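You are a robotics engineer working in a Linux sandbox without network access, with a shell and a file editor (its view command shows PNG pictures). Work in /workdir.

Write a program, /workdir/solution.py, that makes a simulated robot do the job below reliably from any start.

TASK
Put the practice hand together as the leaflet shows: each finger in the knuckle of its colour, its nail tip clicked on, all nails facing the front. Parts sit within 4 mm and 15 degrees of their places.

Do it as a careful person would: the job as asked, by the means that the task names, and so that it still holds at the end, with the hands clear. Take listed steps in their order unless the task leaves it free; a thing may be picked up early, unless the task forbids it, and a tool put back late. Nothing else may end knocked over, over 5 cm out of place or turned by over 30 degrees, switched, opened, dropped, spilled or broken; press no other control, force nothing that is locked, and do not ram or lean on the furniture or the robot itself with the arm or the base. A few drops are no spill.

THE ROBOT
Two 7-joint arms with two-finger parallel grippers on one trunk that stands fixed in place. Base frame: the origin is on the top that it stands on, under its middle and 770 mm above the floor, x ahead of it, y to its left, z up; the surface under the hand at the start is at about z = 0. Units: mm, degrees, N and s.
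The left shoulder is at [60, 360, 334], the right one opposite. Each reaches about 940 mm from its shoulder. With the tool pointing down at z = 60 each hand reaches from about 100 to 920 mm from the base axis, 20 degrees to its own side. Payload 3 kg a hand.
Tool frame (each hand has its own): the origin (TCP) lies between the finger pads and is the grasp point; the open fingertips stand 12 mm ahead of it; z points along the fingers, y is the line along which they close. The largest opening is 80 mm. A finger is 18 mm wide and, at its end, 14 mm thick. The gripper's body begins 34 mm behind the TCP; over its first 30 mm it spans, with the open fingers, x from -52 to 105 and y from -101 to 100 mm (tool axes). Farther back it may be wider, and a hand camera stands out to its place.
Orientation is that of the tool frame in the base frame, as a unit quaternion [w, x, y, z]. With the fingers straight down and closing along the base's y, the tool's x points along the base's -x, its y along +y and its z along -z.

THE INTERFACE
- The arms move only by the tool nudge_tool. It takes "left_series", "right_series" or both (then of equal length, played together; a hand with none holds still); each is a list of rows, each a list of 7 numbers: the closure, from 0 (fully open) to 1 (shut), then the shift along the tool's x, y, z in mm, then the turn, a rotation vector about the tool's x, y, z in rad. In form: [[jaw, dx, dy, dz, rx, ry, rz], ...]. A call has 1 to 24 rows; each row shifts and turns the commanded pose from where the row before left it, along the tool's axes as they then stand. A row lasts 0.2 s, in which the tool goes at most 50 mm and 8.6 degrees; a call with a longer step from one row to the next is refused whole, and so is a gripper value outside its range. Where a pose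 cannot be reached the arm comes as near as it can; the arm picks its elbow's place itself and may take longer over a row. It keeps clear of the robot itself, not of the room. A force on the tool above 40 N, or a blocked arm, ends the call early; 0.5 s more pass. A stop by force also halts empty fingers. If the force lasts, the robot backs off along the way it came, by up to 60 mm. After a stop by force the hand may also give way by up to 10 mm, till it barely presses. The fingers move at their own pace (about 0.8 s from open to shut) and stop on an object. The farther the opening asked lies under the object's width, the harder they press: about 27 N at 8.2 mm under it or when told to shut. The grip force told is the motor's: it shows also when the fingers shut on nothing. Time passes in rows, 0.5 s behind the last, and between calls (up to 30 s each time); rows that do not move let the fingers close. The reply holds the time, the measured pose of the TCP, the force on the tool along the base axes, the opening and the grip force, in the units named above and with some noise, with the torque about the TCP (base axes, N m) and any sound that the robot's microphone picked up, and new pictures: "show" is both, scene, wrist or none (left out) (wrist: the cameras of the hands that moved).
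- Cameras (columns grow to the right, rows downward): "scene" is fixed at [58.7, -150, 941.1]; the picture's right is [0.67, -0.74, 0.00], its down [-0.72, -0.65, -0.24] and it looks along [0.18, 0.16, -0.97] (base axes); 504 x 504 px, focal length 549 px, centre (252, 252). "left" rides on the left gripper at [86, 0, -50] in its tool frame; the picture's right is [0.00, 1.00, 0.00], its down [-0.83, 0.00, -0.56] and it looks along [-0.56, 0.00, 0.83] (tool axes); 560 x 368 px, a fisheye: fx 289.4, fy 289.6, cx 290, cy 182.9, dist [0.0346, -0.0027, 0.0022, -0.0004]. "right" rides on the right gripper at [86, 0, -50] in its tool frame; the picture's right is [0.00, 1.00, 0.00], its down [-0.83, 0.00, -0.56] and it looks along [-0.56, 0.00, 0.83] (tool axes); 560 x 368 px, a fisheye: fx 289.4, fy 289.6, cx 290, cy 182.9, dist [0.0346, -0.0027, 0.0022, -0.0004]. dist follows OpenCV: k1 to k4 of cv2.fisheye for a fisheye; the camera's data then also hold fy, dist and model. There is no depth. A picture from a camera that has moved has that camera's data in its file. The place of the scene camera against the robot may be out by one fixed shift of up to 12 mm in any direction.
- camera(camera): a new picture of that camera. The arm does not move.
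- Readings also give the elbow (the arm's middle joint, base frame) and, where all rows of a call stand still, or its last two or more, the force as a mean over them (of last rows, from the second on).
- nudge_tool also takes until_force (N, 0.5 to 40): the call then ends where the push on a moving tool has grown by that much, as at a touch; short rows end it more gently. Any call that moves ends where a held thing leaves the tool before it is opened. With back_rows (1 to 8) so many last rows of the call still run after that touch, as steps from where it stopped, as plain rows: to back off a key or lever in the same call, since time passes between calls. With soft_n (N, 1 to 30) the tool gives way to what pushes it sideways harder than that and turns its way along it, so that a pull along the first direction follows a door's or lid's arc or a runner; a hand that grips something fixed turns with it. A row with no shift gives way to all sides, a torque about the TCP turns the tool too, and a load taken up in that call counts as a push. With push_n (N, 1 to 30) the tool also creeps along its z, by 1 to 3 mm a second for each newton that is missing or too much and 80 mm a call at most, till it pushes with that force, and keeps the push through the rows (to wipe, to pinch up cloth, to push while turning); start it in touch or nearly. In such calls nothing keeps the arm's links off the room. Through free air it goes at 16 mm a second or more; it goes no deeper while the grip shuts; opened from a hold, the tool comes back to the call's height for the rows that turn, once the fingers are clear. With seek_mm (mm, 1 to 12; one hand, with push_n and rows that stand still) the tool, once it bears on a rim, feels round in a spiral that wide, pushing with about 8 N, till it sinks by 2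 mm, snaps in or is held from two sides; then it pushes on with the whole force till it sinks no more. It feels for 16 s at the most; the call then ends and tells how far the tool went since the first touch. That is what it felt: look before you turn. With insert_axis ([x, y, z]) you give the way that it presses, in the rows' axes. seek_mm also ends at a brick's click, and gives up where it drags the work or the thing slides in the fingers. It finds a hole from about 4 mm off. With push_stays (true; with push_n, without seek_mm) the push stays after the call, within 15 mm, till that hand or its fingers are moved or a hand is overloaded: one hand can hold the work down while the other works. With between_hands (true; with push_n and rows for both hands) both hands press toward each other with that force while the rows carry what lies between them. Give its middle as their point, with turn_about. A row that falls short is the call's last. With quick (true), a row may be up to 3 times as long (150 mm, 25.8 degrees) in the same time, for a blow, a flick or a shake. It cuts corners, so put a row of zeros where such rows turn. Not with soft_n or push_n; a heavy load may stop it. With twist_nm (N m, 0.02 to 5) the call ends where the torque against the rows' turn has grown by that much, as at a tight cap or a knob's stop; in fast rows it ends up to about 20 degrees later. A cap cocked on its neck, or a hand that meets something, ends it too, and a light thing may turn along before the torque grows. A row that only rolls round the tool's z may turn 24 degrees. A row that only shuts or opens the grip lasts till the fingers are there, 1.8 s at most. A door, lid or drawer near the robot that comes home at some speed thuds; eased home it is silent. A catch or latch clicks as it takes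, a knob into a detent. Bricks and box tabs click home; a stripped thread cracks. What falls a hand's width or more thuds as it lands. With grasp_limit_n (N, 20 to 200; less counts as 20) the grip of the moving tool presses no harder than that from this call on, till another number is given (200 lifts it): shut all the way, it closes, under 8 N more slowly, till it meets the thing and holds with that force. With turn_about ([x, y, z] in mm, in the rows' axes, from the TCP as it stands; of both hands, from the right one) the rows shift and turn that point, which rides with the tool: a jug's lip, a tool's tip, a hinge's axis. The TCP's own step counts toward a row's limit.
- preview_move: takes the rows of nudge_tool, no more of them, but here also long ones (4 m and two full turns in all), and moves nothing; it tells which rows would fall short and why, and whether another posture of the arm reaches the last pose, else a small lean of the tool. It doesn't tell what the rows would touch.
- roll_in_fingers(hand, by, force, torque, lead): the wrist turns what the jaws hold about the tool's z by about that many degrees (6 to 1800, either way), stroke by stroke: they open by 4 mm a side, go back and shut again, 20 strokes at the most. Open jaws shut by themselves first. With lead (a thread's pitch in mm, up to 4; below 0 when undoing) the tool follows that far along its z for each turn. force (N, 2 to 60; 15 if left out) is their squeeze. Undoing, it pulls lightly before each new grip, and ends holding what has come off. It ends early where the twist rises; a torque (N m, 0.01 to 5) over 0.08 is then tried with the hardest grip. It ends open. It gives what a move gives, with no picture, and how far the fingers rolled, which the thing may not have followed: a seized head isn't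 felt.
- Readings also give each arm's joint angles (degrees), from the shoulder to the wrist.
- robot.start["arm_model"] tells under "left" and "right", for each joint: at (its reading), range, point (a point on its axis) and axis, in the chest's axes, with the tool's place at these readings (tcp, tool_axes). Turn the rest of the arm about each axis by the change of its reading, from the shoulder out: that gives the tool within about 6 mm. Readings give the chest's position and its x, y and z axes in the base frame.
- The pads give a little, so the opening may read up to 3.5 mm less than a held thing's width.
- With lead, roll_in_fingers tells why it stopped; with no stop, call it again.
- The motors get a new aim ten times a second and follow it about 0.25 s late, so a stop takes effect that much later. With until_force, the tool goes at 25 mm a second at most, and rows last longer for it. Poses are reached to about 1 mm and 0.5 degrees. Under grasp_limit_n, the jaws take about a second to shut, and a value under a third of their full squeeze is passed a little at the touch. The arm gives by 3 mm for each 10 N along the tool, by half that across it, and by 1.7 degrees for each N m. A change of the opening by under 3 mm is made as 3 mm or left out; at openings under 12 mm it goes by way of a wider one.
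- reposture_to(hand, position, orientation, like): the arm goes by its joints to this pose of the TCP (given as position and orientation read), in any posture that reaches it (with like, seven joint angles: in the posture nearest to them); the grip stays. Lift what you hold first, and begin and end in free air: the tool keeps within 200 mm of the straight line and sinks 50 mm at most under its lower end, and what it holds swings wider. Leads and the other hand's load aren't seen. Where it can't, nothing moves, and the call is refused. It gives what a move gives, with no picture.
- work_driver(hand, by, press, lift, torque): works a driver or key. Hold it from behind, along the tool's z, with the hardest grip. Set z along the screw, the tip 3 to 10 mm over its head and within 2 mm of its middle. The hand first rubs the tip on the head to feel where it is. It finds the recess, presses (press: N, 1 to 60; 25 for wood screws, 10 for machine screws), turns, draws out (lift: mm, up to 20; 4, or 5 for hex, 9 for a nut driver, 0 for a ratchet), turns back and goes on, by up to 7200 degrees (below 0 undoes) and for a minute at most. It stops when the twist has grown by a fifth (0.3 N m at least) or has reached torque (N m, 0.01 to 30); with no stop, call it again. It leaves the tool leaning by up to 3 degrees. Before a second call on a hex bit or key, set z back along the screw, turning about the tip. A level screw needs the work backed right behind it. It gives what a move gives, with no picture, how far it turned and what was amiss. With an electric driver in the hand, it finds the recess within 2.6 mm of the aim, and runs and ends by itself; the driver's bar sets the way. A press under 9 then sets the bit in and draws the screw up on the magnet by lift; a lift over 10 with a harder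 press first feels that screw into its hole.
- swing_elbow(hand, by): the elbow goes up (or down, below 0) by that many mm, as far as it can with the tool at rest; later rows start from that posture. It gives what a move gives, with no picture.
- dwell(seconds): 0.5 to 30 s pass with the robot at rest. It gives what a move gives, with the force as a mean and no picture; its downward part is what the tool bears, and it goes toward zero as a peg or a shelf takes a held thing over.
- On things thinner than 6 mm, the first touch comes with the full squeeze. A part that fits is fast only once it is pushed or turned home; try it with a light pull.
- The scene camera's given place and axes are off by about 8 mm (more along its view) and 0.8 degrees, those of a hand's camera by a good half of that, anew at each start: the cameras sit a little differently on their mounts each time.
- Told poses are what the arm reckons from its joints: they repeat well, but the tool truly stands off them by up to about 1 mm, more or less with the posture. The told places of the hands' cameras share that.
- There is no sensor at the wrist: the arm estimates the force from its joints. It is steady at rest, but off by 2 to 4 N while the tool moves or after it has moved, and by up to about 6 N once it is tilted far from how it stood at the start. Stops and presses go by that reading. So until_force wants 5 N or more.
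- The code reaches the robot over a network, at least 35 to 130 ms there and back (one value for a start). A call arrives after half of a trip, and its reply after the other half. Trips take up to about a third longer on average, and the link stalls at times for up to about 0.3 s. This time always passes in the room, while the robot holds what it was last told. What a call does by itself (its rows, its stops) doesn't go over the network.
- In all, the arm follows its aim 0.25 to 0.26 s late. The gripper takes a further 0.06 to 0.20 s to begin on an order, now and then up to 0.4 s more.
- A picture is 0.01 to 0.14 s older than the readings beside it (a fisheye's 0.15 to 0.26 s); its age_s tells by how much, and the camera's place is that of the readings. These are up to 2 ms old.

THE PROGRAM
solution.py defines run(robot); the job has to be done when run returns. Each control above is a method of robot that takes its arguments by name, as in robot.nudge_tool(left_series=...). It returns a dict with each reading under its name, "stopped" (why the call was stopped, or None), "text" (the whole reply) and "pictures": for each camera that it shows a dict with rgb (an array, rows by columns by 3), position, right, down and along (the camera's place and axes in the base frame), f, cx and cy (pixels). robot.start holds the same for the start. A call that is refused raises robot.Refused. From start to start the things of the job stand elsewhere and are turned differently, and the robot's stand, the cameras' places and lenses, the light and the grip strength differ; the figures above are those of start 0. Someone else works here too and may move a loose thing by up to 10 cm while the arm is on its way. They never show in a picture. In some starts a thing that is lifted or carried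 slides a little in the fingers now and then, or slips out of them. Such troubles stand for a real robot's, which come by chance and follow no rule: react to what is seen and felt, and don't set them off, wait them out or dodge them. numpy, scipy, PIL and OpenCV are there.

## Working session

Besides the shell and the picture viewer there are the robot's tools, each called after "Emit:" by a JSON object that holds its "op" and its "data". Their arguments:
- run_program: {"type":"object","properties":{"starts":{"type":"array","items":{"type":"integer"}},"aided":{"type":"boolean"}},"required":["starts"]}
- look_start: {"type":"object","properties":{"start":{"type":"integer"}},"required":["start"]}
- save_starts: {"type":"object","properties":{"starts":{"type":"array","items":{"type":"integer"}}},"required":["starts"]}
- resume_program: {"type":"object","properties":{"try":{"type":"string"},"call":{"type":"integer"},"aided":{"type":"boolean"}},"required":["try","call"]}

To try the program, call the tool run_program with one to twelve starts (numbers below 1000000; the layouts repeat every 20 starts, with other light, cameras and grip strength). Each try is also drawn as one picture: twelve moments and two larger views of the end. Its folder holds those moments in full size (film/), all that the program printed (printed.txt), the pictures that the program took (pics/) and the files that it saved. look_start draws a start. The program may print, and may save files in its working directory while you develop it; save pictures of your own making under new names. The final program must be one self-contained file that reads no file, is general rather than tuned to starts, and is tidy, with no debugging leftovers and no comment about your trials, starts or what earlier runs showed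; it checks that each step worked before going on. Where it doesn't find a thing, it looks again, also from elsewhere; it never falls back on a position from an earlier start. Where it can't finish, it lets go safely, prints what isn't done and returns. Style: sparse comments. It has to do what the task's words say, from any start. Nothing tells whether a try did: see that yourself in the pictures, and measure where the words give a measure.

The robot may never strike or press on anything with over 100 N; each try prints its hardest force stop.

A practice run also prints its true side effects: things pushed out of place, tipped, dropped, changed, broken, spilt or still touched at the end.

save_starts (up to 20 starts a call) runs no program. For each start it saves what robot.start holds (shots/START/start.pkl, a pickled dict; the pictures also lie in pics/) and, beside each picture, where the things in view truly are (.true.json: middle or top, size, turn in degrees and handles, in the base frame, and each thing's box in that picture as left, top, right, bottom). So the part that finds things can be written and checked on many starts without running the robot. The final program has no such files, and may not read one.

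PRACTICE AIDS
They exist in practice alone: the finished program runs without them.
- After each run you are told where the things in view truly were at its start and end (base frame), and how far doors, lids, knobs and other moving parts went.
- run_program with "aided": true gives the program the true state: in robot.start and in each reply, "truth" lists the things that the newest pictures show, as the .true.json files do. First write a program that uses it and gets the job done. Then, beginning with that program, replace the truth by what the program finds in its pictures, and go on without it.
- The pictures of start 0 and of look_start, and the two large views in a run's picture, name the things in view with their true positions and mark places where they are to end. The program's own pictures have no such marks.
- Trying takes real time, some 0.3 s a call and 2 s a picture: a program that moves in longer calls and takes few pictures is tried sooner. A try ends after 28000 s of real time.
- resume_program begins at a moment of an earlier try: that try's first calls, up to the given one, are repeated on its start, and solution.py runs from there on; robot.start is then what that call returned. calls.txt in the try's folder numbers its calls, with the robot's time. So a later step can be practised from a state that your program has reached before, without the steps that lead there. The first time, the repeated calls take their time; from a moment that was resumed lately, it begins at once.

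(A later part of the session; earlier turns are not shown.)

Emit:
{"op": "run_program", "data": {"starts": [184,185,186,187,188,189,190,191,192,193,194,195]}}

```text
start 184: the program ran to its end; ended at 1665 s after 964 calls; force stops 0; side effects: none; picture: runs/067_start184/film.png
truly, at the start (base frame, mm): practice hand middle [335.0, 29.0, 66.0], turned -117.0 degrees; practice thumb middle [392.0, 302.0, 10.0], turned -83.0 degrees; practice index finger middle [317.0, 182.0, 40.0], turned -103.0 degrees; practice middle finger middle [243.0, 256.0, 45.0], turned -75.0 degrees; practice ring finger middle [311.0, 236.0, 42.0], turned -58.0 degrees; practice little finger middle [250.0, 200.0, 34.0], turned -93.0 degrees; red nail tip middle [228.0, -239.0, 31.0], turned -91.0 degrees; yellow nail tip middle [298.0, -250.0, 31.0], turned -66.0 degrees; green nail tip middle [253.0, -283.0, 21.0], turned -106.0 degrees; blue nail tip middle [284.0, -197.0, 31.0], turned -84.0 degrees; purple nail tip middle [311.0, -304.0, 31.0], turned -62.0 degrees; practice hand leaflet middle [616.0, -79.0, 133.0], turned -100.0 degrees; nail tip board middle [269.0, -257.0, 9.0], turned -76.0 degrees; finger block middle [281.0, 233.0, 10.0], turned -83.0 degrees
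truly, at the end (base frame, mm): practice hand middle [335.0, 29.0, 66.0], turned -117.0 degrees; practice thumb middle [367.0, 91.0, 98.0], turned -117.0 degrees; practice index finger middle [353.0, 63.0, 147.0], turned -115.0 degrees; practice middle finger middle [340.0, 39.0, 156.0], turned -119.0 degrees; practice ring finger middle [327.0, 15.0, 150.0], turned -117.0 degrees; practice little finger middle [316.0, -8.0, 133.0], turned -118.0 degrees; red nail tip middle [376.0, 109.0, 125.0], turned -116.0 degrees; yellow nail tip middle [355.0, 68.0, 192.0], turned -117.0 degrees; green nail tip middle [339.0, 39.0, 206.0], turned -119.0 degrees; blue nail tip middle [325.0, 11.0, 197.0], turned -116.0 degrees; purple nail tip middle [311.0, -16.0, 170.0], turned -116.0 degrees
the left arm was stopped: stopped (right hand): the held thing left the tool; the commanded pose is now the measured one
the thumb finger slipped out
the middle nail tip slipped out
the middle nail tip slipped out
the middle nail tip slipped out
the practice hand is complete

start 185: the program ran to its end; ended at 944 s after 614 calls; force stops 0; side effects: none; picture: runs/067_start185/film.png
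truly, at the start (base frame, mm): practice hand middle [315.0, -30.0, 66.0], turned 22.0 degrees; practice thumb middle [239.0, 356.0, 10.0], turned 6.0 degrees; practice index finger middle [340.0, 175.0, 40.0], turned -102.0 degrees; practice middle finger middle [263.0, 248.0, 45.0], turned -74.0 degrees; practice ring finger middle [332.0, 229.0, 42.0], turned -57.0 degrees; practice little finger middle [272.0, 192.0, 34.0], turned -92.0 degrees; red nail tip middle [230.0, -245.0, 31.0], turned -81.0 degrees; yellow nail tip middle [301.0, -244.0, 31.0], turned -56.0 degrees; green nail tip middle [252.0, -276.0, 21.0], turned -129.0 degrees; blue nail tip middle [279.0, -194.0, 31.0], turned -74.0 degrees; purple nail tip middle [308.0, -294.0, 20.0], turned 151.0 degrees; practice hand leaflet middle [602.0, -42.0, 133.0], turned -72.0 degrees; nail tip board middle [274.0, -256.0, 9.0], turned -66.0 degrees; finger block middle [302.0, 225.0, 10.0], turned -81.0 degrees
truly, at the end (base frame, mm): practice hand middle [315.0, -30.0, 66.0], turned 22.0 degrees; practice thumb middle [250.0, -56.0, 98.0], turned 22.0 degrees; practice index finger middle [280.0, -44.0, 147.0], turned 22.0 degrees; practice middle finger middle [305.0, -34.0, 156.0], turned 23.0 degrees; practice ring finger middle [330.0, -24.0, 150.0], turned 23.0 degrees; practice little finger middle [354.0, -14.0, 133.0], turned 23.0 degrees; red nail tip middle [232.0, -64.0, 125.0], turned 19.0 degrees; yellow nail tip middle [275.0, -46.0, 192.0], turned 21.0 degrees; green nail tip middle [305.0, -34.0, 206.0], turned 25.0 degrees; blue nail tip middle [334.0, -22.0, 197.0], turned 23.0 degrees; purple nail tip middle [363.0, -10.0, 170.0], turned 19.0 degrees
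the thumb finger slipped out
the practice hand is complete

start 186: the program ran to its end; ended at 754 s after 494 calls; force stops 0; side effects: none; picture: runs/067_start186/film.png
truly, at the start (base frame, mm): practice hand middle [260.0, -5.0, 66.0], turned -175.0 degrees; practice thumb middle [380.0, 227.0, 10.0], turned -89.0 degrees; practice index finger middle [305.0, 180.0, 40.0], turned -111.0 degrees; practice middle finger middle [242.0, 264.0, 45.0], turned -83.0 degrees; practice ring finger middle [306.0, 235.0, 42.0], turned -66.0 degrees; practice little finger middle [241.0, 208.0, 34.0], turned -101.0 degrees; red nail tip middle [255.0, -217.0, 31.0], turned -105.0 degrees; yellow nail tip middle [320.0, -246.0, 31.0], turned -80.0 degrees; green nail tip middle [240.0, -265.0, 21.0], turned -32.0 degrees; blue nail tip middle [320.0, -191.0, 31.0], turned -98.0 degrees; purple nail tip middle [303.0, -296.0, 20.0], turned 19.0 degrees; practice hand leaflet middle [601.0, -87.0, 133.0], turned -108.0 degrees; nail tip board middle [290.0, -246.0, 9.0], turned -90.0 degrees
truly, at the end (base frame, mm): practice hand middle [260.0, -4.0, 66.0], turned -175.0 degrees; practice thumb middle [330.0, 1.0, 98.0], turned -175.0 degrees; practice index finger middle [299.0, -1.0, 147.0], turned -175.0 degrees; practice middle finger middle [271.0, -4.0, 156.0], turned -176.0 degrees; practice ring finger middle [245.0, -6.0, 150.0], turned -174.0 degrees; practice little finger middle [218.0, -8.0, 133.0], turned -176.0 degrees; red nail tip middle [350.0, 3.0, 125.0], turned -172.0 degrees; yellow nail tip middle [305.0, -1.0, 191.0], turned -173.0 degrees; green nail tip middle [271.0, -3.0, 206.0], turned -173.0 degrees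; blue nail tip middle [241.0, -6.0, 197.0], turned -173.0 degrees; purple nail tip middle [208.0, -9.0, 170.0], turned -178.0 degrees
the practice hand is complete

start 187: the program ran to its end; ended at 1162 s after 723 calls; force stops 0; side effects: none; picture: runs/067_start187/film.png
truly, at the start (base frame, mm): practice hand middle [230.0, -21.0, 66.0], turned -105.0 degrees; practice thumb middle [170.0, 171.0, 24.0], turned 26.0 degrees; practice index finger middle [301.0, 178.0, 40.0], turned -117.0 degrees; practice middle finger middle [247.0, 268.0, 45.0], turned -89.0 degrees; practice ring finger middle [308.0, 232.0, 42.0], turned -72.0 degrees; practice little finger middle [240.0, 213.0, 34.0], turned -107.0 degrees; red nail tip middle [201.0, -216.0, 31.0], turned -100.0 degrees; yellow nail tip middle [271.0, -222.0, 20.0], turned -126.0 degrees; green nail tip middle [193.0, -254.0, 21.0], turned -102.0 degrees; blue nail tip middle [263.0, -184.0, 31.0], turned -93.0 degrees; purple nail tip middle [272.0, -294.0, 31.0], turned -71.0 degrees; practice hand leaflet middle [527.0, -162.0, 133.0], turned -79.0 degrees; nail tip board middle [238.0, -241.0, 9.0], turned -85.0 degrees; finger block middle [278.0, 236.0, 10.0], turned -97.0 degrees
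truly, at the end (base frame, mm): practice hand middle [229.0, -27.0, 66.0], turned -105.0 degrees; practice thumb middle [247.0, 40.0, 98.0], turned -102.0 degrees; practice index finger middle [239.0, 10.0, 147.0], turned -102.0 degrees; practice middle finger middle [231.0, -17.0, 156.0], turned -105.0 degrees; practice ring finger middle [224.0, -43.0, 150.0], turned -105.0 degrees; practice little finger middle [218.0, -67.0, 133.0], turned -105.0 degrees; red nail tip middle [252.0, 60.0, 125.0], turned -104.0 degrees; yellow nail tip middle [240.0, 15.0, 192.0], turned -106.0 degrees; green nail tip middle [231.0, -17.0, 206.0], turned -105.0 degrees; blue nail tip middle [223.0, -47.0, 197.0], turned -104.0 degrees; purple nail tip middle [215.0, -76.0, 171.0], turned -105.0 degrees
the thumb nail tip is not seen in its place
the practice hand is complete

start 188: the program ran to its end; ended at 1032 s after 655 calls; force stops 0; side effects: none; picture: runs/067_start188/film.png
truly, at the start (base frame, mm): practice hand middle [271.0, -33.0, 66.0], turned -93.0 degrees; practice thumb middle [212.0, 362.0, 10.0], turned 180.0 degrees; practice index finger middle [341.0, 171.0, 40.0], turned -105.0 degrees; practice middle finger middle [269.0, 249.0, 45.0], turned -77.0 degrees; practice ring finger middle [336.0, 226.0, 42.0], turned -60.0 degrees; practice little finger middle [274.0, 193.0, 34.0], turned -95.0 degrees; red nail tip middle [228.0, -207.0, 21.0], turned -153.0 degrees; yellow nail tip middle [301.0, -235.0, 31.0], turned -86.0 degrees; green nail tip middle [234.0, -257.0, 31.0], turned -74.0 degrees; blue nail tip middle [301.0, -196.0, 20.0], turned 20.0 degrees; purple nail tip middle [282.0, -280.0, 20.0], turned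 -28.0 degrees; practice hand leaflet middle [621.0, -55.0, 133.0], turned -89.0 degrees; finger block middle [307.0, 224.0, 10.0], turned -85.0 degrees; nail tip board middle [272.0, -232.0, 9.0], turned -96.0 degrees
truly, at the end (base frame, mm): practice hand middle [271.0, -33.0, 66.0], turned -93.0 degrees; practice thumb middle [274.0, 37.0, 98.0], turned -93.0 degrees; practice index finger middle [274.0, 6.0, 147.0], turned -92.0 degrees; practice middle finger middle [272.0, -22.0, 156.0], turned -92.0 degrees; practice ring finger middle [271.0, -49.0, 150.0], turned -94.0 degrees; practice little finger middle [269.0, -75.0, 133.0], turned -93.0 degrees; red nail tip middle [275.0, 57.0, 125.0], turned -92.0 degrees; yellow nail tip middle [273.0, 11.0, 192.0], turned -91.0 degrees; green nail tip middle [271.0, -22.0, 206.0], turned -92.0 degrees; blue nail tip middle [270.0, -53.0, 197.0], turned -95.0 degrees; purple nail tip middle [269.0, -84.0, 170.0], turned -96.0 degrees
the index nail tip is not as it was
the practice hand is complete

start 189: the program ran to its end; ended at 678 s after 460 calls; force stops 0; side effects: none; picture: runs/067_start189/film.png
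truly, at the start (base frame, mm): practice hand middle [298.0, -32.0, 66.0], turned -77.0 degrees; practice thumb middle [300.0, 321.0, 24.0], turned -90.0 degrees; practice index finger middle [344.0, 165.0, 40.0], turned -114.0 degrees; practice middle finger middle [284.0, 252.0, 45.0], turned -86.0 degrees; practice ring finger middle [347.0, 219.0, 42.0], turned -69.0 degrees; practice little finger middle [280.0, 196.0, 34.0], turned -104.0 degrees; red nail tip middle [235.0, -195.0, 21.0], turned 98.0 degrees; yellow nail tip middle [313.0, -248.0, 31.0], turned -86.0 degrees; green nail tip middle [246.0, -269.0, 31.0], turned -74.0 degrees; blue nail tip middle [319.0, -193.0, 31.0], turned -104.0 degrees; purple nail tip middle [308.0, -302.0, 31.0], turned -82.0 degrees; practice hand leaflet middle [644.0, -112.0, 133.0], turned -103.0 degrees
truly, at the end (base frame, mm): practice hand middle [298.0, -32.0, 66.0], turned -77.0 degrees; practice thumb middle [282.0, 36.0, 98.0], turned -77.0 degrees; practice index finger middle [289.0, 6.0, 147.0], turned -76.0 degrees; practice middle finger middle [296.0, -22.0, 156.0], turned -77.0 degrees; practice ring finger middle [301.0, -48.0, 150.0], turned -79.0 degrees; practice little finger middle [307.0, -73.0, 133.0], turned -77.0 degrees; red nail tip middle [277.0, 55.0, 125.0], turned -78.0 degrees; yellow nail tip middle [288.0, 11.0, 191.0], turned -76.0 degrees; green nail tip middle [295.0, -22.0, 206.0], turned -76.0 degrees; blue nail tip middle [302.0, -52.0, 197.0], turned -78.0 degrees; purple nail tip middle [309.0, -82.0, 170.0], turned -77.0 degrees
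the practice hand is complete

start 190: the program ran to its end; ended at 769 s after 497 calls; force stops 0; side effects: none; picture: runs/067_start190/film.png
truly, at the start (base frame, mm): practice hand middle [321.0, 0.0, 66.0], turned -36.0 degrees; practice thumb middle [370.0, 234.0, 24.0], turned -131.0 degrees; practice index finger middle [281.0, 186.0, 40.0], turned -120.0 degrees; practice ring finger middle [291.0, 240.0, 42.0], turned -75.0 degrees; practice little finger middle [222.0, 224.0, 34.0], turned -110.0 degrees; red nail tip middle [245.0, -201.0, 31.0], turned -112.0 degrees; yellow nail tip middle [307.0, -236.0, 31.0], turned -87.0 degrees; green nail tip middle [239.0, -257.0, 31.0], turned -75.0 degrees; blue nail tip middle [293.0, -182.0, 20.0], turned -31.0 degrees; purple nail tip middle [300.0, -291.0, 31.0], turned -83.0 degrees; practice hand leaflet middle [637.0, -162.0, 133.0], turned -79.0 degrees
truly, at the end (base frame, mm): practice hand middle [321.0, 0.0, 66.0], turned -36.0 degrees; practice thumb middle [265.0, 41.0, 98.0], turned -37.0 degrees; practice index finger middle [290.0, 22.0, 147.0], turned -38.0 degrees; practice middle finger middle [312.0, 6.0, 156.0], turned -40.0 degrees; practice ring finger middle [334.0, -10.0, 150.0], turned -37.0 degrees; practice little finger middle [354.0, -25.0, 133.0], turned -36.0 degrees; red nail tip middle [249.0, 53.0, 125.0], turned -34.0 degrees; yellow nail tip middle [286.0, 25.0, 192.0], turned -34.0 degrees; green nail tip middle [312.0, 6.0, 206.0], turned -47.0 degrees; blue nail tip middle [337.0, -12.0, 197.0], turned -38.0 degrees; purple nail tip middle [362.0, -31.0, 170.0], turned -33.0 degrees
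the practice hand is complete

start 191: the program ran to its end; ended at 772 s after 484 calls; force stops 0; side effects: none; picture: runs/067_start191/film.png
truly, at the start (base frame, mm): practice hand middle [282.0, 3.0, 66.0], turned -135.0 degrees; practice thumb middle [367.0, 146.0, 24.0], turned -51.0 degrees; practice index finger middle [299.0, 186.0, 40.0], turned -109.0 degrees; practice middle finger middle [232.0, 267.0, 45.0], turned -81.0 degrees; practice ring finger middle [297.0, 241.0, 42.0], turned -64.0 degrees; practice little finger middle [233.0, 211.0, 34.0], turned -99.0 degrees; red nail tip middle [232.0, -188.0, 21.0], turned -17.0 degrees; yellow nail tip middle [310.0, -215.0, 31.0], turned -85.0 degrees; green nail tip middle [243.0, -237.0, 31.0], turned -73.0 degrees; blue nail tip middle [314.0, -160.0, 31.0], turned -103.0 degrees; purple nail tip middle [306.0, -269.0, 31.0], turned -81.0 degrees; practice hand leaflet middle [576.0, -169.0, 133.0], turned -101.0 degrees; nail tip board middle [281.0, -212.0, 9.0], turned -95.0 degrees; finger block middle [267.0, 240.0, 10.0], turned -89.0 degrees
truly, at the end (base frame, mm): practice hand middle [282.0, 3.0, 66.0], turned -135.0 degrees; practice thumb middle [331.0, 53.0, 98.0], turned -134.0 degrees; practice index finger middle [309.0, 30.0, 147.0], turned -135.0 degrees; practice middle finger middle [290.0, 11.0, 156.0], turned -135.0 degrees; practice ring finger middle [271.0, -8.0, 150.0], turned -137.0 degrees; practice little finger middle [253.0, -27.0, 133.0], turned -135.0 degrees; red nail tip middle [345.0, 67.0, 125.0], turned -134.0 degrees; yellow nail tip middle [313.0, 34.0, 192.0], turned -133.0 degrees; green nail tip middle [290.0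, 11.0, 206.0], turned -132.0 degrees; blue nail tip middle [267.0, -11.0, 197.0], turned -138.0 degrees; purple nail tip middle [246.0, -33.0, 170.0], turned -135.0 degrees
the practice hand is complete

start 192: the program ran to its end; ended at 778 s after 518 calls; force stops 0; side effects: none; picture: runs/067_start192/film.png
truly, at the start (base frame, mm): practice hand middle [244.0, 12.0, 66.0], turned -161.0 degrees; practice thumb middle [313.0, 376.0, 10.0], turned -5.0 degrees; practice index finger middle [325.0, 171.0, 40.0], turned -110.0 degrees; practice middle finger middle [260.0, 254.0, 45.0], turned -82.0 degrees; practice ring finger middle [325.0, 226.0, 42.0], turned -65.0 degrees; practice little finger middle [260.0, 198.0, 34.0], turned -100.0 degrees; red nail tip middle [249.0, -212.0, 31.0], turned -107.0 degrees; yellow nail tip middle [313.0, -242.0, 31.0], turned -82.0 degrees; green nail tip middle [236.0, -252.0, 21.0], turned 6.0 degrees; blue nail tip middle [315.0, -187.0, 31.0], turned -100.0 degrees; purple nail tip middle [312.0, -297.0, 31.0], turned -78.0 degrees; practice hand leaflet middle [570.0, -171.0, 133.0], turned -82.0 degrees; finger block middle [295.0, 226.0, 10.0], turned -90.0 degrees
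truly, at the end (base frame, mm): practice hand middle [244.0, 12.0, 66.0], turned -161.0 degrees; practice thumb middle [311.0, 35.0, 98.0], turned -161.0 degrees; practice index finger middle [281.0, 25.0, 147.0], turned -161.0 degrees; practice middle finger middle [254.0, 16.0, 156.0], turned -160.0 degrees; practice ring finger middle [229.0, 7.0, 150.0], turned -161.0 degrees; practice little finger middle [205.0, -1.0, 133.0], turned -161.0 degrees; red nail tip middle [329.0, 41.0, 125.0], turned -160.0 degrees; yellow nail tip middle [286.0, 27.0, 192.0], turned -159.0 degrees; green nail tip middle [254.0, 16.0, 206.0], turned -163.0 degrees; blue nail tip middle [225.0, 6.0, 197.0], turned -159.0 degrees; purple nail tip middle [196.0, -4.0, 170.0], turned -160.0 degrees
the practice hand is complete

start 193: the program ran to its end; ended at 655 s after 437 calls; force stops 0; side effects: none; picture: runs/067_start193/film.png
truly, at the start (base frame, mm): practice hand middle [285.0, -7.0, 66.0], turned -132.0 degrees; practice thumb middle [369.0, 236.0, 24.0], turned 37.0 degrees; practice index finger middle [279.0, 187.0, 40.0], turned -122.0 degrees; practice middle finger middle [232.0, 281.0, 45.0], turned -94.0 degrees; practice ring finger middle [290.0, 241.0, 42.0], turned -77.0 degrees; practice little finger middle [220.0, 226.0, 34.0], turned -112.0 degrees; red nail tip middle [244.0, -206.0, 31.0], turned -99.0 degrees; yellow nail tip middle [311.0, -227.0, 31.0], turned -74.0 degrees; green nail tip middle [249.0, -262.0, 31.0], turned -62.0 degrees; blue nail tip middle [306.0, -173.0, 31.0], turned -92.0 degrees; purple nail tip middle [317.0, -282.0, 31.0], turned -70.0 degrees; practice hand leaflet middle [603.0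, -128.0, 133.0], turned -98.0 degrees; nail tip board middle [282.0, -230.0, 9.0], turned -84.0 degrees; finger block middle [260.0, 247.0, 10.0], turned -102.0 degrees
truly, at the end (base frame, mm): practice hand middle [285.0, -7.0, 66.0], turned -132.0 degrees; practice thumb middle [331.0, 45.0, 98.0], turned -132.0 degrees; practice index finger middle [311.0, 22.0, 147.0], turned -132.0 degrees; practice middle finger middle [292.0, 1.0, 156.0], turned -131.0 degrees; practice ring finger middle [274.0, -20.0, 150.0], turned -131.0 degrees; practice little finger middle [257.0, -39.0, 133.0], turned -130.0 degrees; red nail tip middle [344.0, 61.0, 125.0], turned -129.0 degrees; yellow nail tip middle [314.0, 26.0, 192.0], turned -129.0 degrees; green nail tip middle [292.0, 1.0, 206.0], turned -131.0 degrees; blue nail tip middle [271.0, -23.0, 197.0], turned -131.0 degrees; purple nail tip middle [251.0, -45.0, 170.0], turned -131.0 degrees
the practice hand is complete

start 194: the program ran to its end; ended at 5090 s after 3004 calls; force stops 0; side effects: none; picture: runs/067_start194/film.png
truly, at the start (base frame, mm): practice hand middle [271.0, -7.0, 66.0], turned -37.0 degrees; practice thumb middle [354.0, 296.0, 29.0], turned -73.0 degrees; practice index finger middle [362.0, 186.0, 40.0], turned -105.0 degrees; practice middle finger middle [291.0, 264.0, 45.0], turned -77.0 degrees; practice ring finger middle [358.0, 241.0, 42.0], turned -60.0 degrees; practice little finger middle [296.0, 208.0, 34.0], turned -95.0 degrees; red nail tip middle [221.0, -181.0, 21.0], turned -49.0 degrees; yellow nail tip middle [305.0, -216.0, 31.0], turned -85.0 degrees; green nail tip middle [238.0, -238.0, 31.0], turned -73.0 degrees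; blue nail tip middle [310.0, -161.0, 31.0], turned -103.0 degrees; purple nail tip middle [283.0, -263.0, 20.0], turned -49.0 degrees; practice hand leaflet middle [639.0, -92.0, 133.0], turned -79.0 degrees; nail tip board middle [276.0, -213.0, 9.0], turned -95.0 degrees; finger block middle [328.0, 238.0, 10.0], turned -85.0 degrees
truly, at the end (base frame, mm): practice hand middle [271.0, -7.0, 66.0], turned -37.0 degrees; practice thumb middle [215.0, 35.0, 98.0], turned -37.0 degrees; practice index finger middle [240.0, 17.0, 147.0], turned -38.0 degrees; practice middle finger middle [262.0, 0.0, 156.0], turned -37.0 degrees; practice ring finger middle [284.0, -17.0, 150.0], turned -37.0 degrees; practice little finger middle [305.0, -33.0, 133.0], turned -38.0 degrees; red nail tip middle [118.0, -265.0, 19.0], turned -54.0 degrees; yellow nail tip middle [235.0, 20.0, 191.0], turned -34.0 degrees; green nail tip middle [261.0, 0.0, 206.0], turned -35.0 degrees; blue nail tip middle [287.0, -19.0, 197.0], turned -37.0 degrees; purple nail tip middle [314.0, -40.0, 170.0], turned -40.0 degrees
truly, parts that move: make-up case lid turns from 0 (shut) to 100 (open) degrees: -0 at the start, -0 to -0 on the way, -0 at the end; cocoa matte eyeshadow palette lid turns from 0 (shut) to 115 (open) degrees: -0 at the start, -0 to -0 on the way, -0 at the end; white drawer unit top drawer slides from 0 (shut) to 250 (open) mm: 0 at the start, 0 to 0 on the way, 0 at the end; white drawer unit middle drawer slides from 0 (shut) to 250 (open) mm: -0 at the start, -0 to -0 on the way, -0 at the end; white drawer unit bottom drawer slides from 0 (shut) to 250 (open) mm: -0 at the start, -0 to -0 on the way, -0 at the end
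the thumb nail tip slipped out
no part that is due can be found and reached
no part that is due can be found and reached
no part that is due can be found and reached
no part that is due can be found and reached
no part that is due can be found and reached
no part that is due can be found and reached
no part that is due can be found and reached
no part that is due can be found and reached
no part that is due can be found and reached
no part that is due can be found and reached
no part that is due can be found and reached
no part that is due can be found and reached
no part that is due can be found and reached
no part that is due can be found and reached
not in place: thumb nail tip

start 195: the program ran to its end; ended at 980 s after 618 calls; force stops 0; side effects: none; picture: runs/067_start195/film.png
truly, at the start (base frame, mm): practice hand middle [266.0, -24.0, 66.0], turned -101.0 degrees; practice thumb middle [319.0, 289.0, 29.0], turned -84.0 degrees; practice index finger middle [309.0, 179.0, 40.0], turned -116.0 degrees; practice middle finger middle [252.0, 268.0, 45.0], turned -88.0 degrees; practice ring finger middle [314.0, 234.0, 42.0], turned -71.0 degrees; practice little finger middle [246.0, 213.0, 34.0], turned -106.0 degrees; red nail tip middle [241.0, -198.0, 21.0], turned -123.0 degrees; yellow nail tip middle [314.0, -240.0, 31.0], turned -73.0 degrees; green nail tip middle [253.0, -276.0, 31.0], turned -61.0 degrees; blue nail tip middle [288.0, -122.0, 8.0], turned 90.0 degrees; purple nail tip middle [338.0, -302.0, 20.0], turned 41.0 degrees; practice hand leaflet middle [620.0, -84.0, 133.0], turned -103.0 degrees; nail tip board middle [285.0, -244.0, 9.0], turned -83.0 degrees; finger block middle [284.0, 237.0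, 10.0], turned -96.0 degrees
truly, at the end (base frame, mm): practice hand middle [266.0, -24.0, 66.0], turned -101.0 degrees; practice thumb middle [280.0, 45.0, 98.0], turned -102.0 degrees; practice index finger middle [273.0, 14.0, 147.0], turned -100.0 degrees; practice middle finger middle [268.0, -14.0, 156.0], turned -103.0 degrees; practice ring finger middle [262.0, -40.0, 150.0], turned -102.0 degrees; practice little finger middle [257.0, -65.0, 133.0], turned -103.0 degrees; red nail tip middle [284.0, 64.0, 125.0], turned -102.0 degrees; yellow nail tip middle [274.0, 19.0, 192.0], turned -101.0 degrees; green nail tip middle [268.0, -14.0, 206.0], turned -103.0 degrees; blue nail tip middle [261.0, -44.0, 197.0], turned -100.0 degrees; purple nail tip middle [255.0, -74.0, 170.0], turned -101.0 degrees
the ring nail tip slipped out
the practice hand is complete
```

View /workdir/runs/067_start194/film.png

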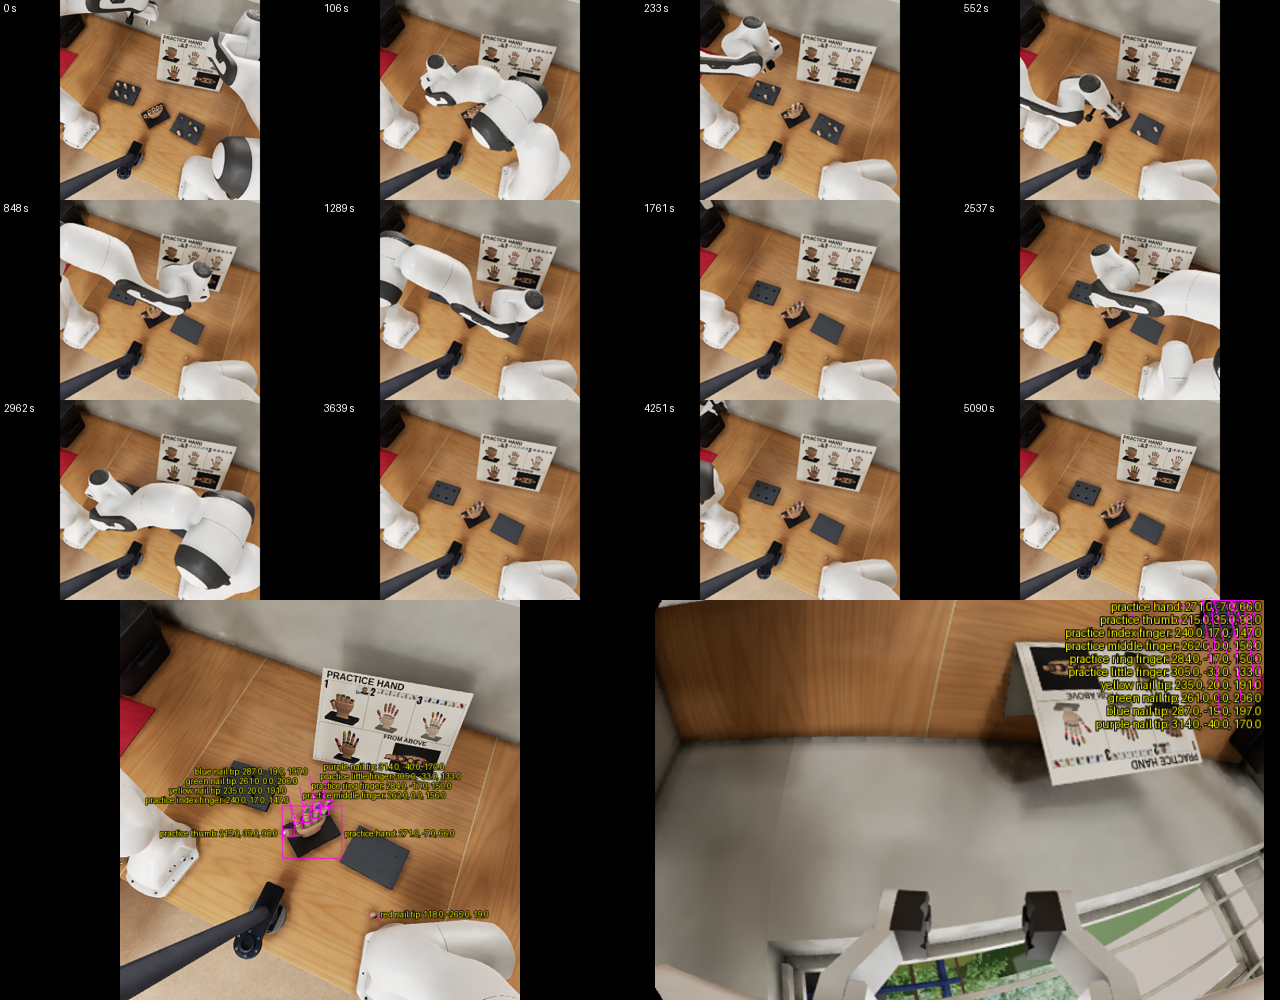

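```bash
cd /workdir; cp solution.py dev/final_067.py; cp -r src dev/src_067; ls runs/067_start194 runs/067_start194/pics | head -30; ls runs/067_start194/pics | wc -l; cat src/g_survey.py; cat src/e_room.py
```

```text
runs/067_start194:
calls.txt
film
film.png
pics
printed.txt
solution.py

runs/067_start194/pics:
000_left.json
000_left.png
000_right.json
000_right.png
000_scene.json
000_scene.png
013_left.json
013_left.png
018_left.json
018_left.png
023_left.json
023_left.png
029_right.json
029_right.png
034_right.json
034_right.png
039_right.json
039_right.png
047_left.json
047_left.png
052_left.json
1064


# Finding out where everything is.

OVERVIEWS = [[(320, 0), (290, 230), (290, -230)], [(400, 130), (400, -130), (240, 0)], [(330, 330), (330, -330)]]
SWEEPS = [*([(x, y) for y in range(-360, 361, 180)] for x in (290, 430, 170)),
          [(x, y) for y in (540, -540) for x in (230, 450)], [(520, 0), (560, 330), (560, -330)]]
MOUNTED = leeway(4, 0.6)
SLIDING = leeway((8, 8, 0.3), (0.1, 0.1, 5))
STEADY = leeway((1.5, 1.5, 0.02), (0.02, 0.02, 0.7), shift(z=110))
WOBBLING = leeway((0.8, 0.8, 0.4), (2, 2, 3), shift(z=-ROOT_PEG / 2))


def is_there(thing, views, others):
    """Tells whether the views show a thing's colours where it should be, or hardly show that place."""
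    tests, poses = [(DARK, 100, 0.4)], [thing.pose]
    if isinstance(thing, Part):
        tests = [(SKIN, 100, 0.28), (thing.digit.colour, 20, 0.25 if thing.seated else 0.13)]
        poses = [thing.pose @ spot for spot in around(2)] if thing.is_tip else poses
    hits, areas = coverage(thing.shape, *stacked(poses), [Sight(view, others) for view in views])
    dbg('shares', thing.name, *[((hits[:, label] + trust) / (areas[:, label] + trust)).max() for label, trust, _ in tests])
    passed = [hits[:, label] + trust > least * (areas[:, label] + trust) for label, trust, least in tests]
    return np.all(passed, axis=0).any()


def close_views(point, views):
    """The views that show a point from near by, nearest first."""
    def shows(view):
        pixel = view.project(point)
        return (np.abs(pixel - view.camera.size / 2) < view.camera.size / 2 - 35).all()

    near = [view for view in views if norm(view.eye.p - point) < 270 and shows(view)]
    return sorted(near, key=lambda view: norm(view.eye.p - point))


class Surveyor(Planner):
    surveyed = False

    def enough(self, met):
        """The share of edges that a fit has to meet: as given at first, less after setbacks."""
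        return max(0.33, met - 0.04 * self.setbacks)

    def tour(self, routes):
        views = []
        for route in sorted(routes, key=lambda route: route.arm.side):
            try:
                self.take_over(route)
                views.append(route.arm.look())
            except Trouble as trouble:
                print(trouble)
        return views

    def look_at(self, targets, distance):
        return self.tour([route for target in targets for route in self.viewpoints(np.array(target), distance)])

    def follow_hand(self):
        for part in self.parts:
            if part.seated:
                part.pose = self.hand.pose @ part.seat

    def survey(self):
        """Finds all things anew; while a part is held, only the large ones."""
        self.park_both()
        self.hand.pose = self.leaflet.pose = None
        views = []
        for places in OVERVIEWS:
            views += self.look_at([(x, y, 0) for x, y in places], 410)
            if self.locate_bases(views):
                break
        else:
            raise Trouble("the hand, the block and the board are not all to be seen")
        free_handed = not any(arm.load for arm in self.arms)
        routes = [route for arm in self.arms for route in self.viewpoints(self.hand.pose((0, 0, 130)), 210, [arm])]
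        if free_handed:
            routes += self.viewpoints(self.block.pose((0, 0, 45)), 200)
            routes += self.viewpoints(self.board.pose((0, 0, 25)), 200)
        near = self.tour(routes)
        if not all(is_there(base, near, self.things(base)) for base in self.bases):
            raise Trouble("something was moved while looking")
        views += near
        self.calibrate(views)
        if free_handed:
            self.locate_parts(self.parts, views)
        self.locate_pins()
        self.surveyed = True
        dbg('survey', self, views)

    def locate_bases(self, views):
        poses = find_bases(self.bases, views)
        dbg('bases', list(poses))
        if len(poses) < len(self.bases):
            return False
        hand, block, board = self.bases
        for base in self.bases:
            base.pose = poses[base.name]
        cameras = {view.camera: MOUNTED for view in views}
        refine_best([{}, {block: board.pose, board: block.pose}], {block: SLIDING, board: SLIDING, **cameras},
                    views, [], (12, 8, 4, 2))
        either_way = polished(hand, *stacked([hand.pose, hand.pose @ turn(Z, 180)]),
                              [Sight(view, []) for view in views], (4, 4, 0, 4, 0))
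        dbg('either way', [match.score for match in either_way])
        hand.pose = max(either_way, key=lambda match: match.score).thing.pose
        _met = refine({**dict.fromkeys(self.bases, SLIDING), **cameras}, views, [], (6, 4, 3, 2))
        dbg('bases met', _met)
        self.follow_hand()
        self.leaflet.pose = find_leaflet(self.leaflet, views, self.things(self.leaflet)).get(self.leaflet.name)
        return True

    def calibrate(self, views):
        """Fits the cameras' places on the grippers together with the bases."""
        free = {**dict.fromkeys(self.bases, SLIDING), **{view.camera: MOUNTED for view in views}}
        others = self.things(*self.bases)
        refine(free, views, others, (10, 6, 4))
        _met = refine({**free, **dict.fromkeys(views, leeway(0.3, 0.06))}, views, others, (3, 2, 2))
        dbg('calibrated', _met, [arm.camera.told.step_to(arm.camera.pose) * (1, 1, 1, 57, 57, 57) for arm in self.arms])
        self.follow_hand()

    def locate_pins(self):
        """The board looks alike both ways round; the tips that stand on its pins tell which way it lies."""
        feet = [tip.pose.p for tip in self.tips if tip.pose and tip.standing]
        for pose in (self.board.pose, self.board.pose @ turn(Z, 180)):
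            as_before = self.pins.pose and (self.pins.pose.inv @ pose).angle < 45
            if as_before or feet and cKDTree(feet).query(pose(PINS))[0].min() < 4:
                self.pins.pose = pose
                return

    def locate_parts(self, parts, views):
        """Finds the parts that are not seen in their seats: from near by, and all over the table if need be."""
        missing = [part for part in parts
                   if not (part.seated and is_there(part, close_views(part.centre, views), self.things(part)))]
        decoys, visited, sweeps = list(self.columns), [], iter(SWEEPS)
        while missing:
            poses = find_parts(missing, views, self.things(*missing) + decoys, self.bases)
            for part in missing:
                part.pose = poses.get(part.name)
            found, targets = [part for part in missing if part.pose], []
            for part in found:
                met = self.confirm(part, views)
                doubtful = met < 0.55 or len(close_views(part.centre, views)) < 2
                if doubtful and all(norm(part.centre - other) > 30 for other in visited):
                    targets.append(part.centre)
                elif met < self.enough(0.45):
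                    decoys.append(part.at(poses[part.name]))
                else:
                    part.seated = False
                    missing.remove(part)
            dbg('parts', len(found), len(missing), len(targets))
            if found:
                visited += targets
                views += self.look_at(targets, 190)
            elif places := next(sweeps, None):
                views += self.look_at([(x, y, 0) for x, y in places], 270)
            else:
                break
        for part in missing:
            if not part.seated:
                part.pose = self.hand.pose @ part.seat @ shift(z=7 * part.is_tip)
                if self.confirm(part, views) < 0.55:
                    part.pose = None
        self.follow_hand()

    def fit_resting(self, part, views):
        """Fits a part that stands upright, leans or lies."""
        floor = self.floor(part.centre) + 0.4
        foot = min((floor, floor + ROOT_PEG * (not part.is_tip)), key=lambda z: abs(z - part.pose.p[2]))
        if tilt(part.pose, Pose()) < 5 and abs(foot - part.pose.p[2]) < 4:
            part.pose = spun_like(shift(*part.pose(part.length * Z)[:2], foot), part.pose)
            return self.fit_part(part, leeway((3, 3, 0.1), (0.15, 0.15, 15)), views)
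        if part.standing:
            return self.fit_part(part, leeway((3, 3, 1), (0.7, 0.7, 15)), views)
        up = unit(part.pose.R[2] * (1, 1, 0))
        middle = Pose(part.length / 2 * Z, np.c_[np.cross(up, Z), up, Z])
        return self.fit_part(part, leeway((3, 1, 3), (1.5, 8, 20), middle), views)

    def confirm(self, part, views):
        met = self.fit_resting(part, close_views(part.centre, views)[:3])
        if -3 < self.clearance(part) < 0 and not part.standing:
            part.pose = shift(z=-self.clearance(part)) @ part.pose
        dbg('confirm', part.name, met, part.centre.round())
        return met

    def fit_part(self, part, spread, views):
        """Fits a part that is roughly known; tells the share of its edges that were met."""
        others = self.things(part)
        if part.is_tip:
            refine({part: spread}, views, others, (6, 4))
            sights = [Sight(view, others) for view in views]
            guesses = [{part: part.pose @ turn(Z, spin)} for spin in {0, nail_spin(part, sights)}]
            return refine_best(guesses, {part: spread}, views, others, (4, 3, 2), lambda: colour_fit(part, sights))
        slant = tilt(part.pose, Pose())
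        pieces = 1 if slant < 5 else 2  # an upright finger's ring lies in shade
        body, rest = part.portion(0, pieces), part.portion(pieces, 4)
        for reach in (6, 3, 2):
            refine({body: spread}, views, [*others, rest.at(body.pose)], [reach])
        pegs = part.portion(2, 4 if slant > 72 else 3).at(body.pose)
        part.pose = read_turn(pegs, views, [*others, body], range(0, 360, 20))
        return refine({part: spread + leeway((1, 1, 0.5), (0.5, 0.5, 8))}, views, others, (2, 1.5))

    def fit_seat(self, part, views):
        """Fits the socket or finger that receives a part; tells the share of edges met and the pose of the seat."""
        known = self.hand.pose
        whole = refine({self.hand: STEADY}, views, self.things(self.hand), (6, 4, 3, 2))
        dbg('base', self.hand, views[-1:], whole, known.step_to(self.hand.pose) * (1, 1, 1, 57, 57, 57))
        places, number = (known, self.hand.pose), DIGITS.index(part.digit)
        if part.is_tip:
            mate, mount = self.fingers[number].at(None), knuckle(part.digit)
            spread, others, reaches = WOBBLING, self.things(mate), (6, 4, 3, 2)
        else:
            mate, mount = self.hand.portion(3 + 3 * number, 6 + 3 * number), Pose()
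            spread, reaches = leeway((1, 1, 0.02), 0.02, part.seat), (3, 2, 1.5)
            others = [self.hand.portion(0, 3), *self.things(self.hand)]
        near = refine_best([{mate: place @ mount} for place in places], {mate: spread}, views, others, reaches)
        found = mate.pose @ mount.inv
        root = knuckle(part.digit).p
        self.hand.pose = min(places, key=lambda place: norm(place(root) - found(root)))
        self.follow_hand()
        dbg('socket', near, self.hand.pose is known, (self.hand.pose @ part.seat).step_to(found @ part.seat) * (1, 1, 1, 57, 57, 57))
        return (whole + near) / 2, found @ part.seat

    def droop(self, tip, views):
        """How far a seated tip hangs outward of its place."""
        seen, side = tip.at(tip.pose), np.sign(tip.digit.fan)
        pivot = shift(z=-tip.digit.length - ROOT_PEG / 2)
        guesses = [{seen: tip.pose @ pivot @ turn(Y, lean) @ pivot.inv} for lean in (0, 4 * side)]
        refine_best(guesses, {seen: leeway(0.8, (2, 2, 3), pivot)}, views, self.things(tip), (4, 3, 2))
        return side * (seen.centre - tip.centre) @ tip.pose.R[:, 0]


# The room: what stands where, and safe ways through it.

Route = namedtuple("Route", "cost arm q poses last_q")
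REST = np.radians([30, -28, -50, 106, 0, 85, -30])
LINK_ROOM, TOOL_ROOM = 25, 10
FREE_SPACE = np.array([770, 700, 900])
MAST = np.array([(5, 0, 50, 70), (40, 0, 120, 35)] + [(12 - 0.18 * z, 0, z, 25) for z in range(130, 900, 30)])


def joint_steps(a, b, size):
    return np.linspace(a, b, 2 + int(np.abs((b - a) * (1, 1, 1, 1, 0.6, 0.6, 0.4)).max() / size))[1:]


class Room:
    def __init__(self, robot):
        self.setbacks, self.tight_spots = 0, []
        self.arms = [Arm(robot, "left"), Arm(robot, "right")]
        self.hand = Thing("practice hand", hand_shape())
        self.block = Thing("finger block", plate_shape(20))
        self.board = Thing("nail tip board", plate_shape(12))
        self.pins = Thing("pins", pins_shape())
        self.leaflet = Thing("leaflet", leaflet_shape())
        self.bases = [self.hand, self.block, self.board]
        self.fingers = [Part(digit, False) for digit in DIGITS]
        self.tips = [Part(digit, True) for digit in DIGITS]
        self.parts = self.fingers + self.tips
        self.unseen = {thing: Thing(thing.name, Shape([Piece(OTHER, box(x, y, (0, 265)))], 40), Pose())
                       for thing, x, y in ((self.hand, (190, 420), (-170, 170)),
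                                           (self.leaflet, (420, 800), (-420, 420)))}
        self.columns = [Thing("arm", Shape([Piece(OTHER, lathe([(0, 85), (40, 75), (330, 68)]))], 40),
                              shift(*arm.chain.shoulder[:2])) for arm in self.arms]
        self.random = np.random.default_rng(0)

    def other(self, arm):
        return self.arms[arm is self.arms[0]]

    def whim(self):
        """A random cost that grows with the setbacks, so that a plan that failed is not chosen again and again."""
        return self.setbacks / 2 * self.random.random()

    def things(self, *but):
        """All that is known to stand in the room."""
        names = [t.name for t in (*but, *(arm.load for arm in self.arms)) if t]
        return [t for t in (*self.bases, self.leaflet, *self.parts) if t.pose and t.name not in names]

    def obstacles(self, *but):
        """The known things, and the spaces where tall things that are not found yet may stand."""
        spaces = [space for t, space in self.unseen.items() if t.pose is None and t not in but]
        return self.things(*but) + spaces + ([self.pins] if self.pins.pose and self.board not in but else [])

    def floor(self, point):
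        """The height of the table or the base under a point."""
        feet = [(base.shape.pieces[0], base.pose.inv([(*point[:2], 6)])) for base in self.bases]
        return max([0] + [foot.corners[:, 2].max() for foot, below in feet if foot.gap(below)[0] < 0])

    def clearance(self, part):
        return part.lowest - self.floor(part.centre)

    def room_gap(self, tools, things, limit=40.0):
        """The free distance from grippers and parts to the table and the things."""
        for tool in tools:
            limit = min(limit, tool.lowest)
            for thing in things:
                limit = thing.gap(tool, limit) if limit > 0 else limit
        return limit

    def arm_gap(self, arm, q, other_q):
        """How much more room than it needs an arm in a posture has to the robot itself and the tall things."""
        other = self.other(arm)
        mine, theirs = arm.chain.spheres(q), other.chain.spheres(other_q)
        moving, radii = mine[TRUNK_LINKS:], LINK_RADII[TRUNK_LINKS:]
        balls = np.vstack([np.c_[theirs, LINK_RADII], MAST])
        seated = [np.r_[part.pose(f * part.shape.corners[:, 2].max() * Z), 16]
                  for part in self.parts if part.seated and part.pose for f in (0.2, 0.5, 0.8)]
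        avoided = np.vstack([balls + (0, 0, 0, LINK_ROOM - TOOL_ROOM), *seated])
        gaps = [(np.linalg.norm(moving[:, None] - avoided[:, :3], axis=2) - radii[:, None] - avoided[:, 3]).min()]
        own = np.linalg.norm(mine[FOREARM:, None] - mine[:TRUNK_LINKS], axis=2) - LINK_RADII[:TRUNK_LINKS]
        gaps.append((own.min(1) - LINK_RADII[FOREARM:]).min() - LINK_ROOM + TOOL_ROOM)
        balls = np.vstack([balls, np.c_[mine, LINK_RADII][:TRUNK_LINKS + 2]])
        gripper = arm.gripper(arm.chain.pose(q), 40)
        gaps.append((gripper.shape.tree.query(gripper.pose.inv(balls[:, :3]))[0] - balls[:, 3]).min())
        reach = np.vstack([np.abs(moving) + radii[:, None], np.abs(gripper.pose(gripper.shape.corners))])
        gaps += [(FREE_SPACE - reach).min(), (moving[:, 2] - radii).min(), gripper.pose.p[0] - 80]
        tall = self.obstacles(self.block, self.board, *self.parts)
        for thing in [other.gripper(other.chain.pose(other_q), 40), *tall]:
            gaps.append((thing.shape.gap(thing.pose.inv(moving)) - radii).min())
        return min(gaps) - TOOL_ROOM

    def route(self, arm, poses, other_q=REST):
        """The best posture from which the arm can pass through the poses, given the other arm's posture."""
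        way = [p for a, b in zip(poses[::-1], poses[-2::-1]) for p in between(a, b, 50, 15)]
        best = None
        for cost, q in arm.chain.postures(poses[-1])[:8]:
            if best and best.cost < cost:
                break
            gap = self.arm_gap(arm, q, other_q)
            path = arm.chain.follow(q, way) if gap > 0 else None
            if path is not None:
                gap = min([gap] + [self.arm_gap(arm, step, other_q) for step in path[::-2]])
                cost += max(0, 1 - gap / 25) + self.whim()
                if gap > 0 and (not best or cost < best.cost):
                    best = Route(cost, arm, ([q] + path)[-1], poses, q)
        return best

    def raised(self, pose, below, way=Z):
        """The pose moved one way till the gripper, and what hangs below it, clear all that stands on the table."""
        tops = [t.pose(t.shape.corners)[:, 2].max() for t in self.obstacles(self.leaflet)]
        lowest = min(pose(gripper_shape(40).corners)[:, 2].min(), pose((0, 0, below))[2])
        return Pose(pose.p + way / way[2] * max(0, max(tops) + 30 - lowest), pose.R)

    def checker(self, arm, margin, *ends):
        """A test whether postures keep the margin, or as much of it as the arm has now and at the ends."""
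        def gaps(q):
            tools = arm.tools(arm.chain.pose(q))
            return np.array([self.arm_gap(arm, q, other.q), self.room_gap(tools, things, margin) - margin])

        other = self.other(arm)
        things = self.obstacles() + other.tools(other.pose)
        least = np.min([(0, 0), *map(gaps, (arm.q, *ends))], axis=0) - 1
        return lambda postures: all((gaps(q) >= least).all() for q in postures)

    def travel(self, route):
        """Brings the arm to the first pose of a route, in the route's posture."""
        arm, goal = route.arm, route.poses[0]
        path = arm.chain.follow(arm.q, between(arm.aim, goal, 20, 5))
        if path and np.abs(path[-1] - route.q).max() < 0.15 and self.checker(arm, 28, path[-1])(path):
            return arm.go(goal)
        self.rise(arm)
        for _ in range(4):
            way = self.joint_path(arm, route.q)
            steps = [q for a, b in zip(way, way[1:]) for q in joint_steps(a, b, 0.7)]
            if all(arm.swing(q, arm.chain.pose(q)) for q in steps[:-1]) and arm.swing(route.q, goal):
                return
        raise Trouble(f"the {arm.side} arm does not take the posture asked")

    def rise(self, arm):
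        """Lifts the tool over all that stands on the table, as far as the arm has room."""
        is_clear = self.checker(arm, 10)
        for pose in between(arm.aim, self.raised(arm.aim, arm.overhang), 30)[::-1]:
            path = arm.chain.follow(arm.q, between(arm.aim, pose))
            if norm(pose.p - arm.aim.p) > 5 and path and is_clear(path):
                return arm.go(pose, settle=0)

    def joint_path(self, arm, goal):
        """Postures from the present one to the goal: the direct way, else the shortest of a few detours."""
        def joined(a, b):
            return is_clear(joint_steps(a, b, 0.05))

        def shortened(way):
            skip = next(i for i in range(len(way) - 1, 0, -1) if i == 1 or joined(way[0], way[i]))
            return way[:1] + (shortened(way[skip:]) if skip < len(way) - 1 else way[skip:])

        def length(way):
            steps = np.vstack([way[0], *(joint_steps(a, b, 0.1) for a, b in zip(way, way[1:]))])
            return np.linalg.norm(np.diff(np.c_[steps, arm.chain.forward(steps)[0] / 150], axis=0), axis=1).sum()

        for margin in (20, 10):
            is_clear = self.checker(arm, margin, goal)
            if joined(arm.q, goal):
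                return [arm.q, goal]
            ways = [shortened(way) for way in itertools.islice(self.detours(arm, goal, joined), 5)]
            if ways:
                return min(ways, key=length)
        raise Trouble(f"the {arm.side} arm finds no clear way")

    def detours(self, arm, goal, joined):
        """Grows ways at random from the present posture and from the goal; yields those that meet."""
        trees = [[arm.q]], [[goal]]
        for attempt in range(400):
            mine, theirs = trees[attempt % 2], trees[1 - attempt % 2]
            way = mine[self.random.integers(len(mine))]
            if attempt % 6 < 4:
                pose = arm.chain.pose(way[-1])
                pose.p += np.maximum(70 * Z + min(5 * attempt, 80) * self.random.normal(size=3), (-200, -200, 0))
                q = arm.chain.converge(pose, way[-1][None], 12)[0][0]
            else:
                q = np.where(self.random.random(7) < 0.5, way[-1], REST if attempt % 12 > 9 else theirs[0][0])
            if arm.chain.slack(q) > -0.05 and joined(way[-1], q):
                mine.append(way + [q])
                rest = next((rest for rest in [theirs[0], theirs[-1]][:len(theirs)] if joined(q, rest[-1])), None)
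                if rest:
                    yield (way + [q] + rest[::-1])[::-1 if attempt % 2 else 1]

    def park(self, arm):
        if np.abs(arm.q - REST).max() > 0.2:
            self.travel(Route(0, arm, REST, [arm.chain.pose(REST)], REST))

    def park_both(self):
        for arm in self.arms:
            try:
                self.park(arm)
            except Trouble as trouble:
                print(trouble)

    def take_over(self, route):
        """Parks the other arm and travels."""
        self.park(self.other(route.arm))
        self.travel(route)
```

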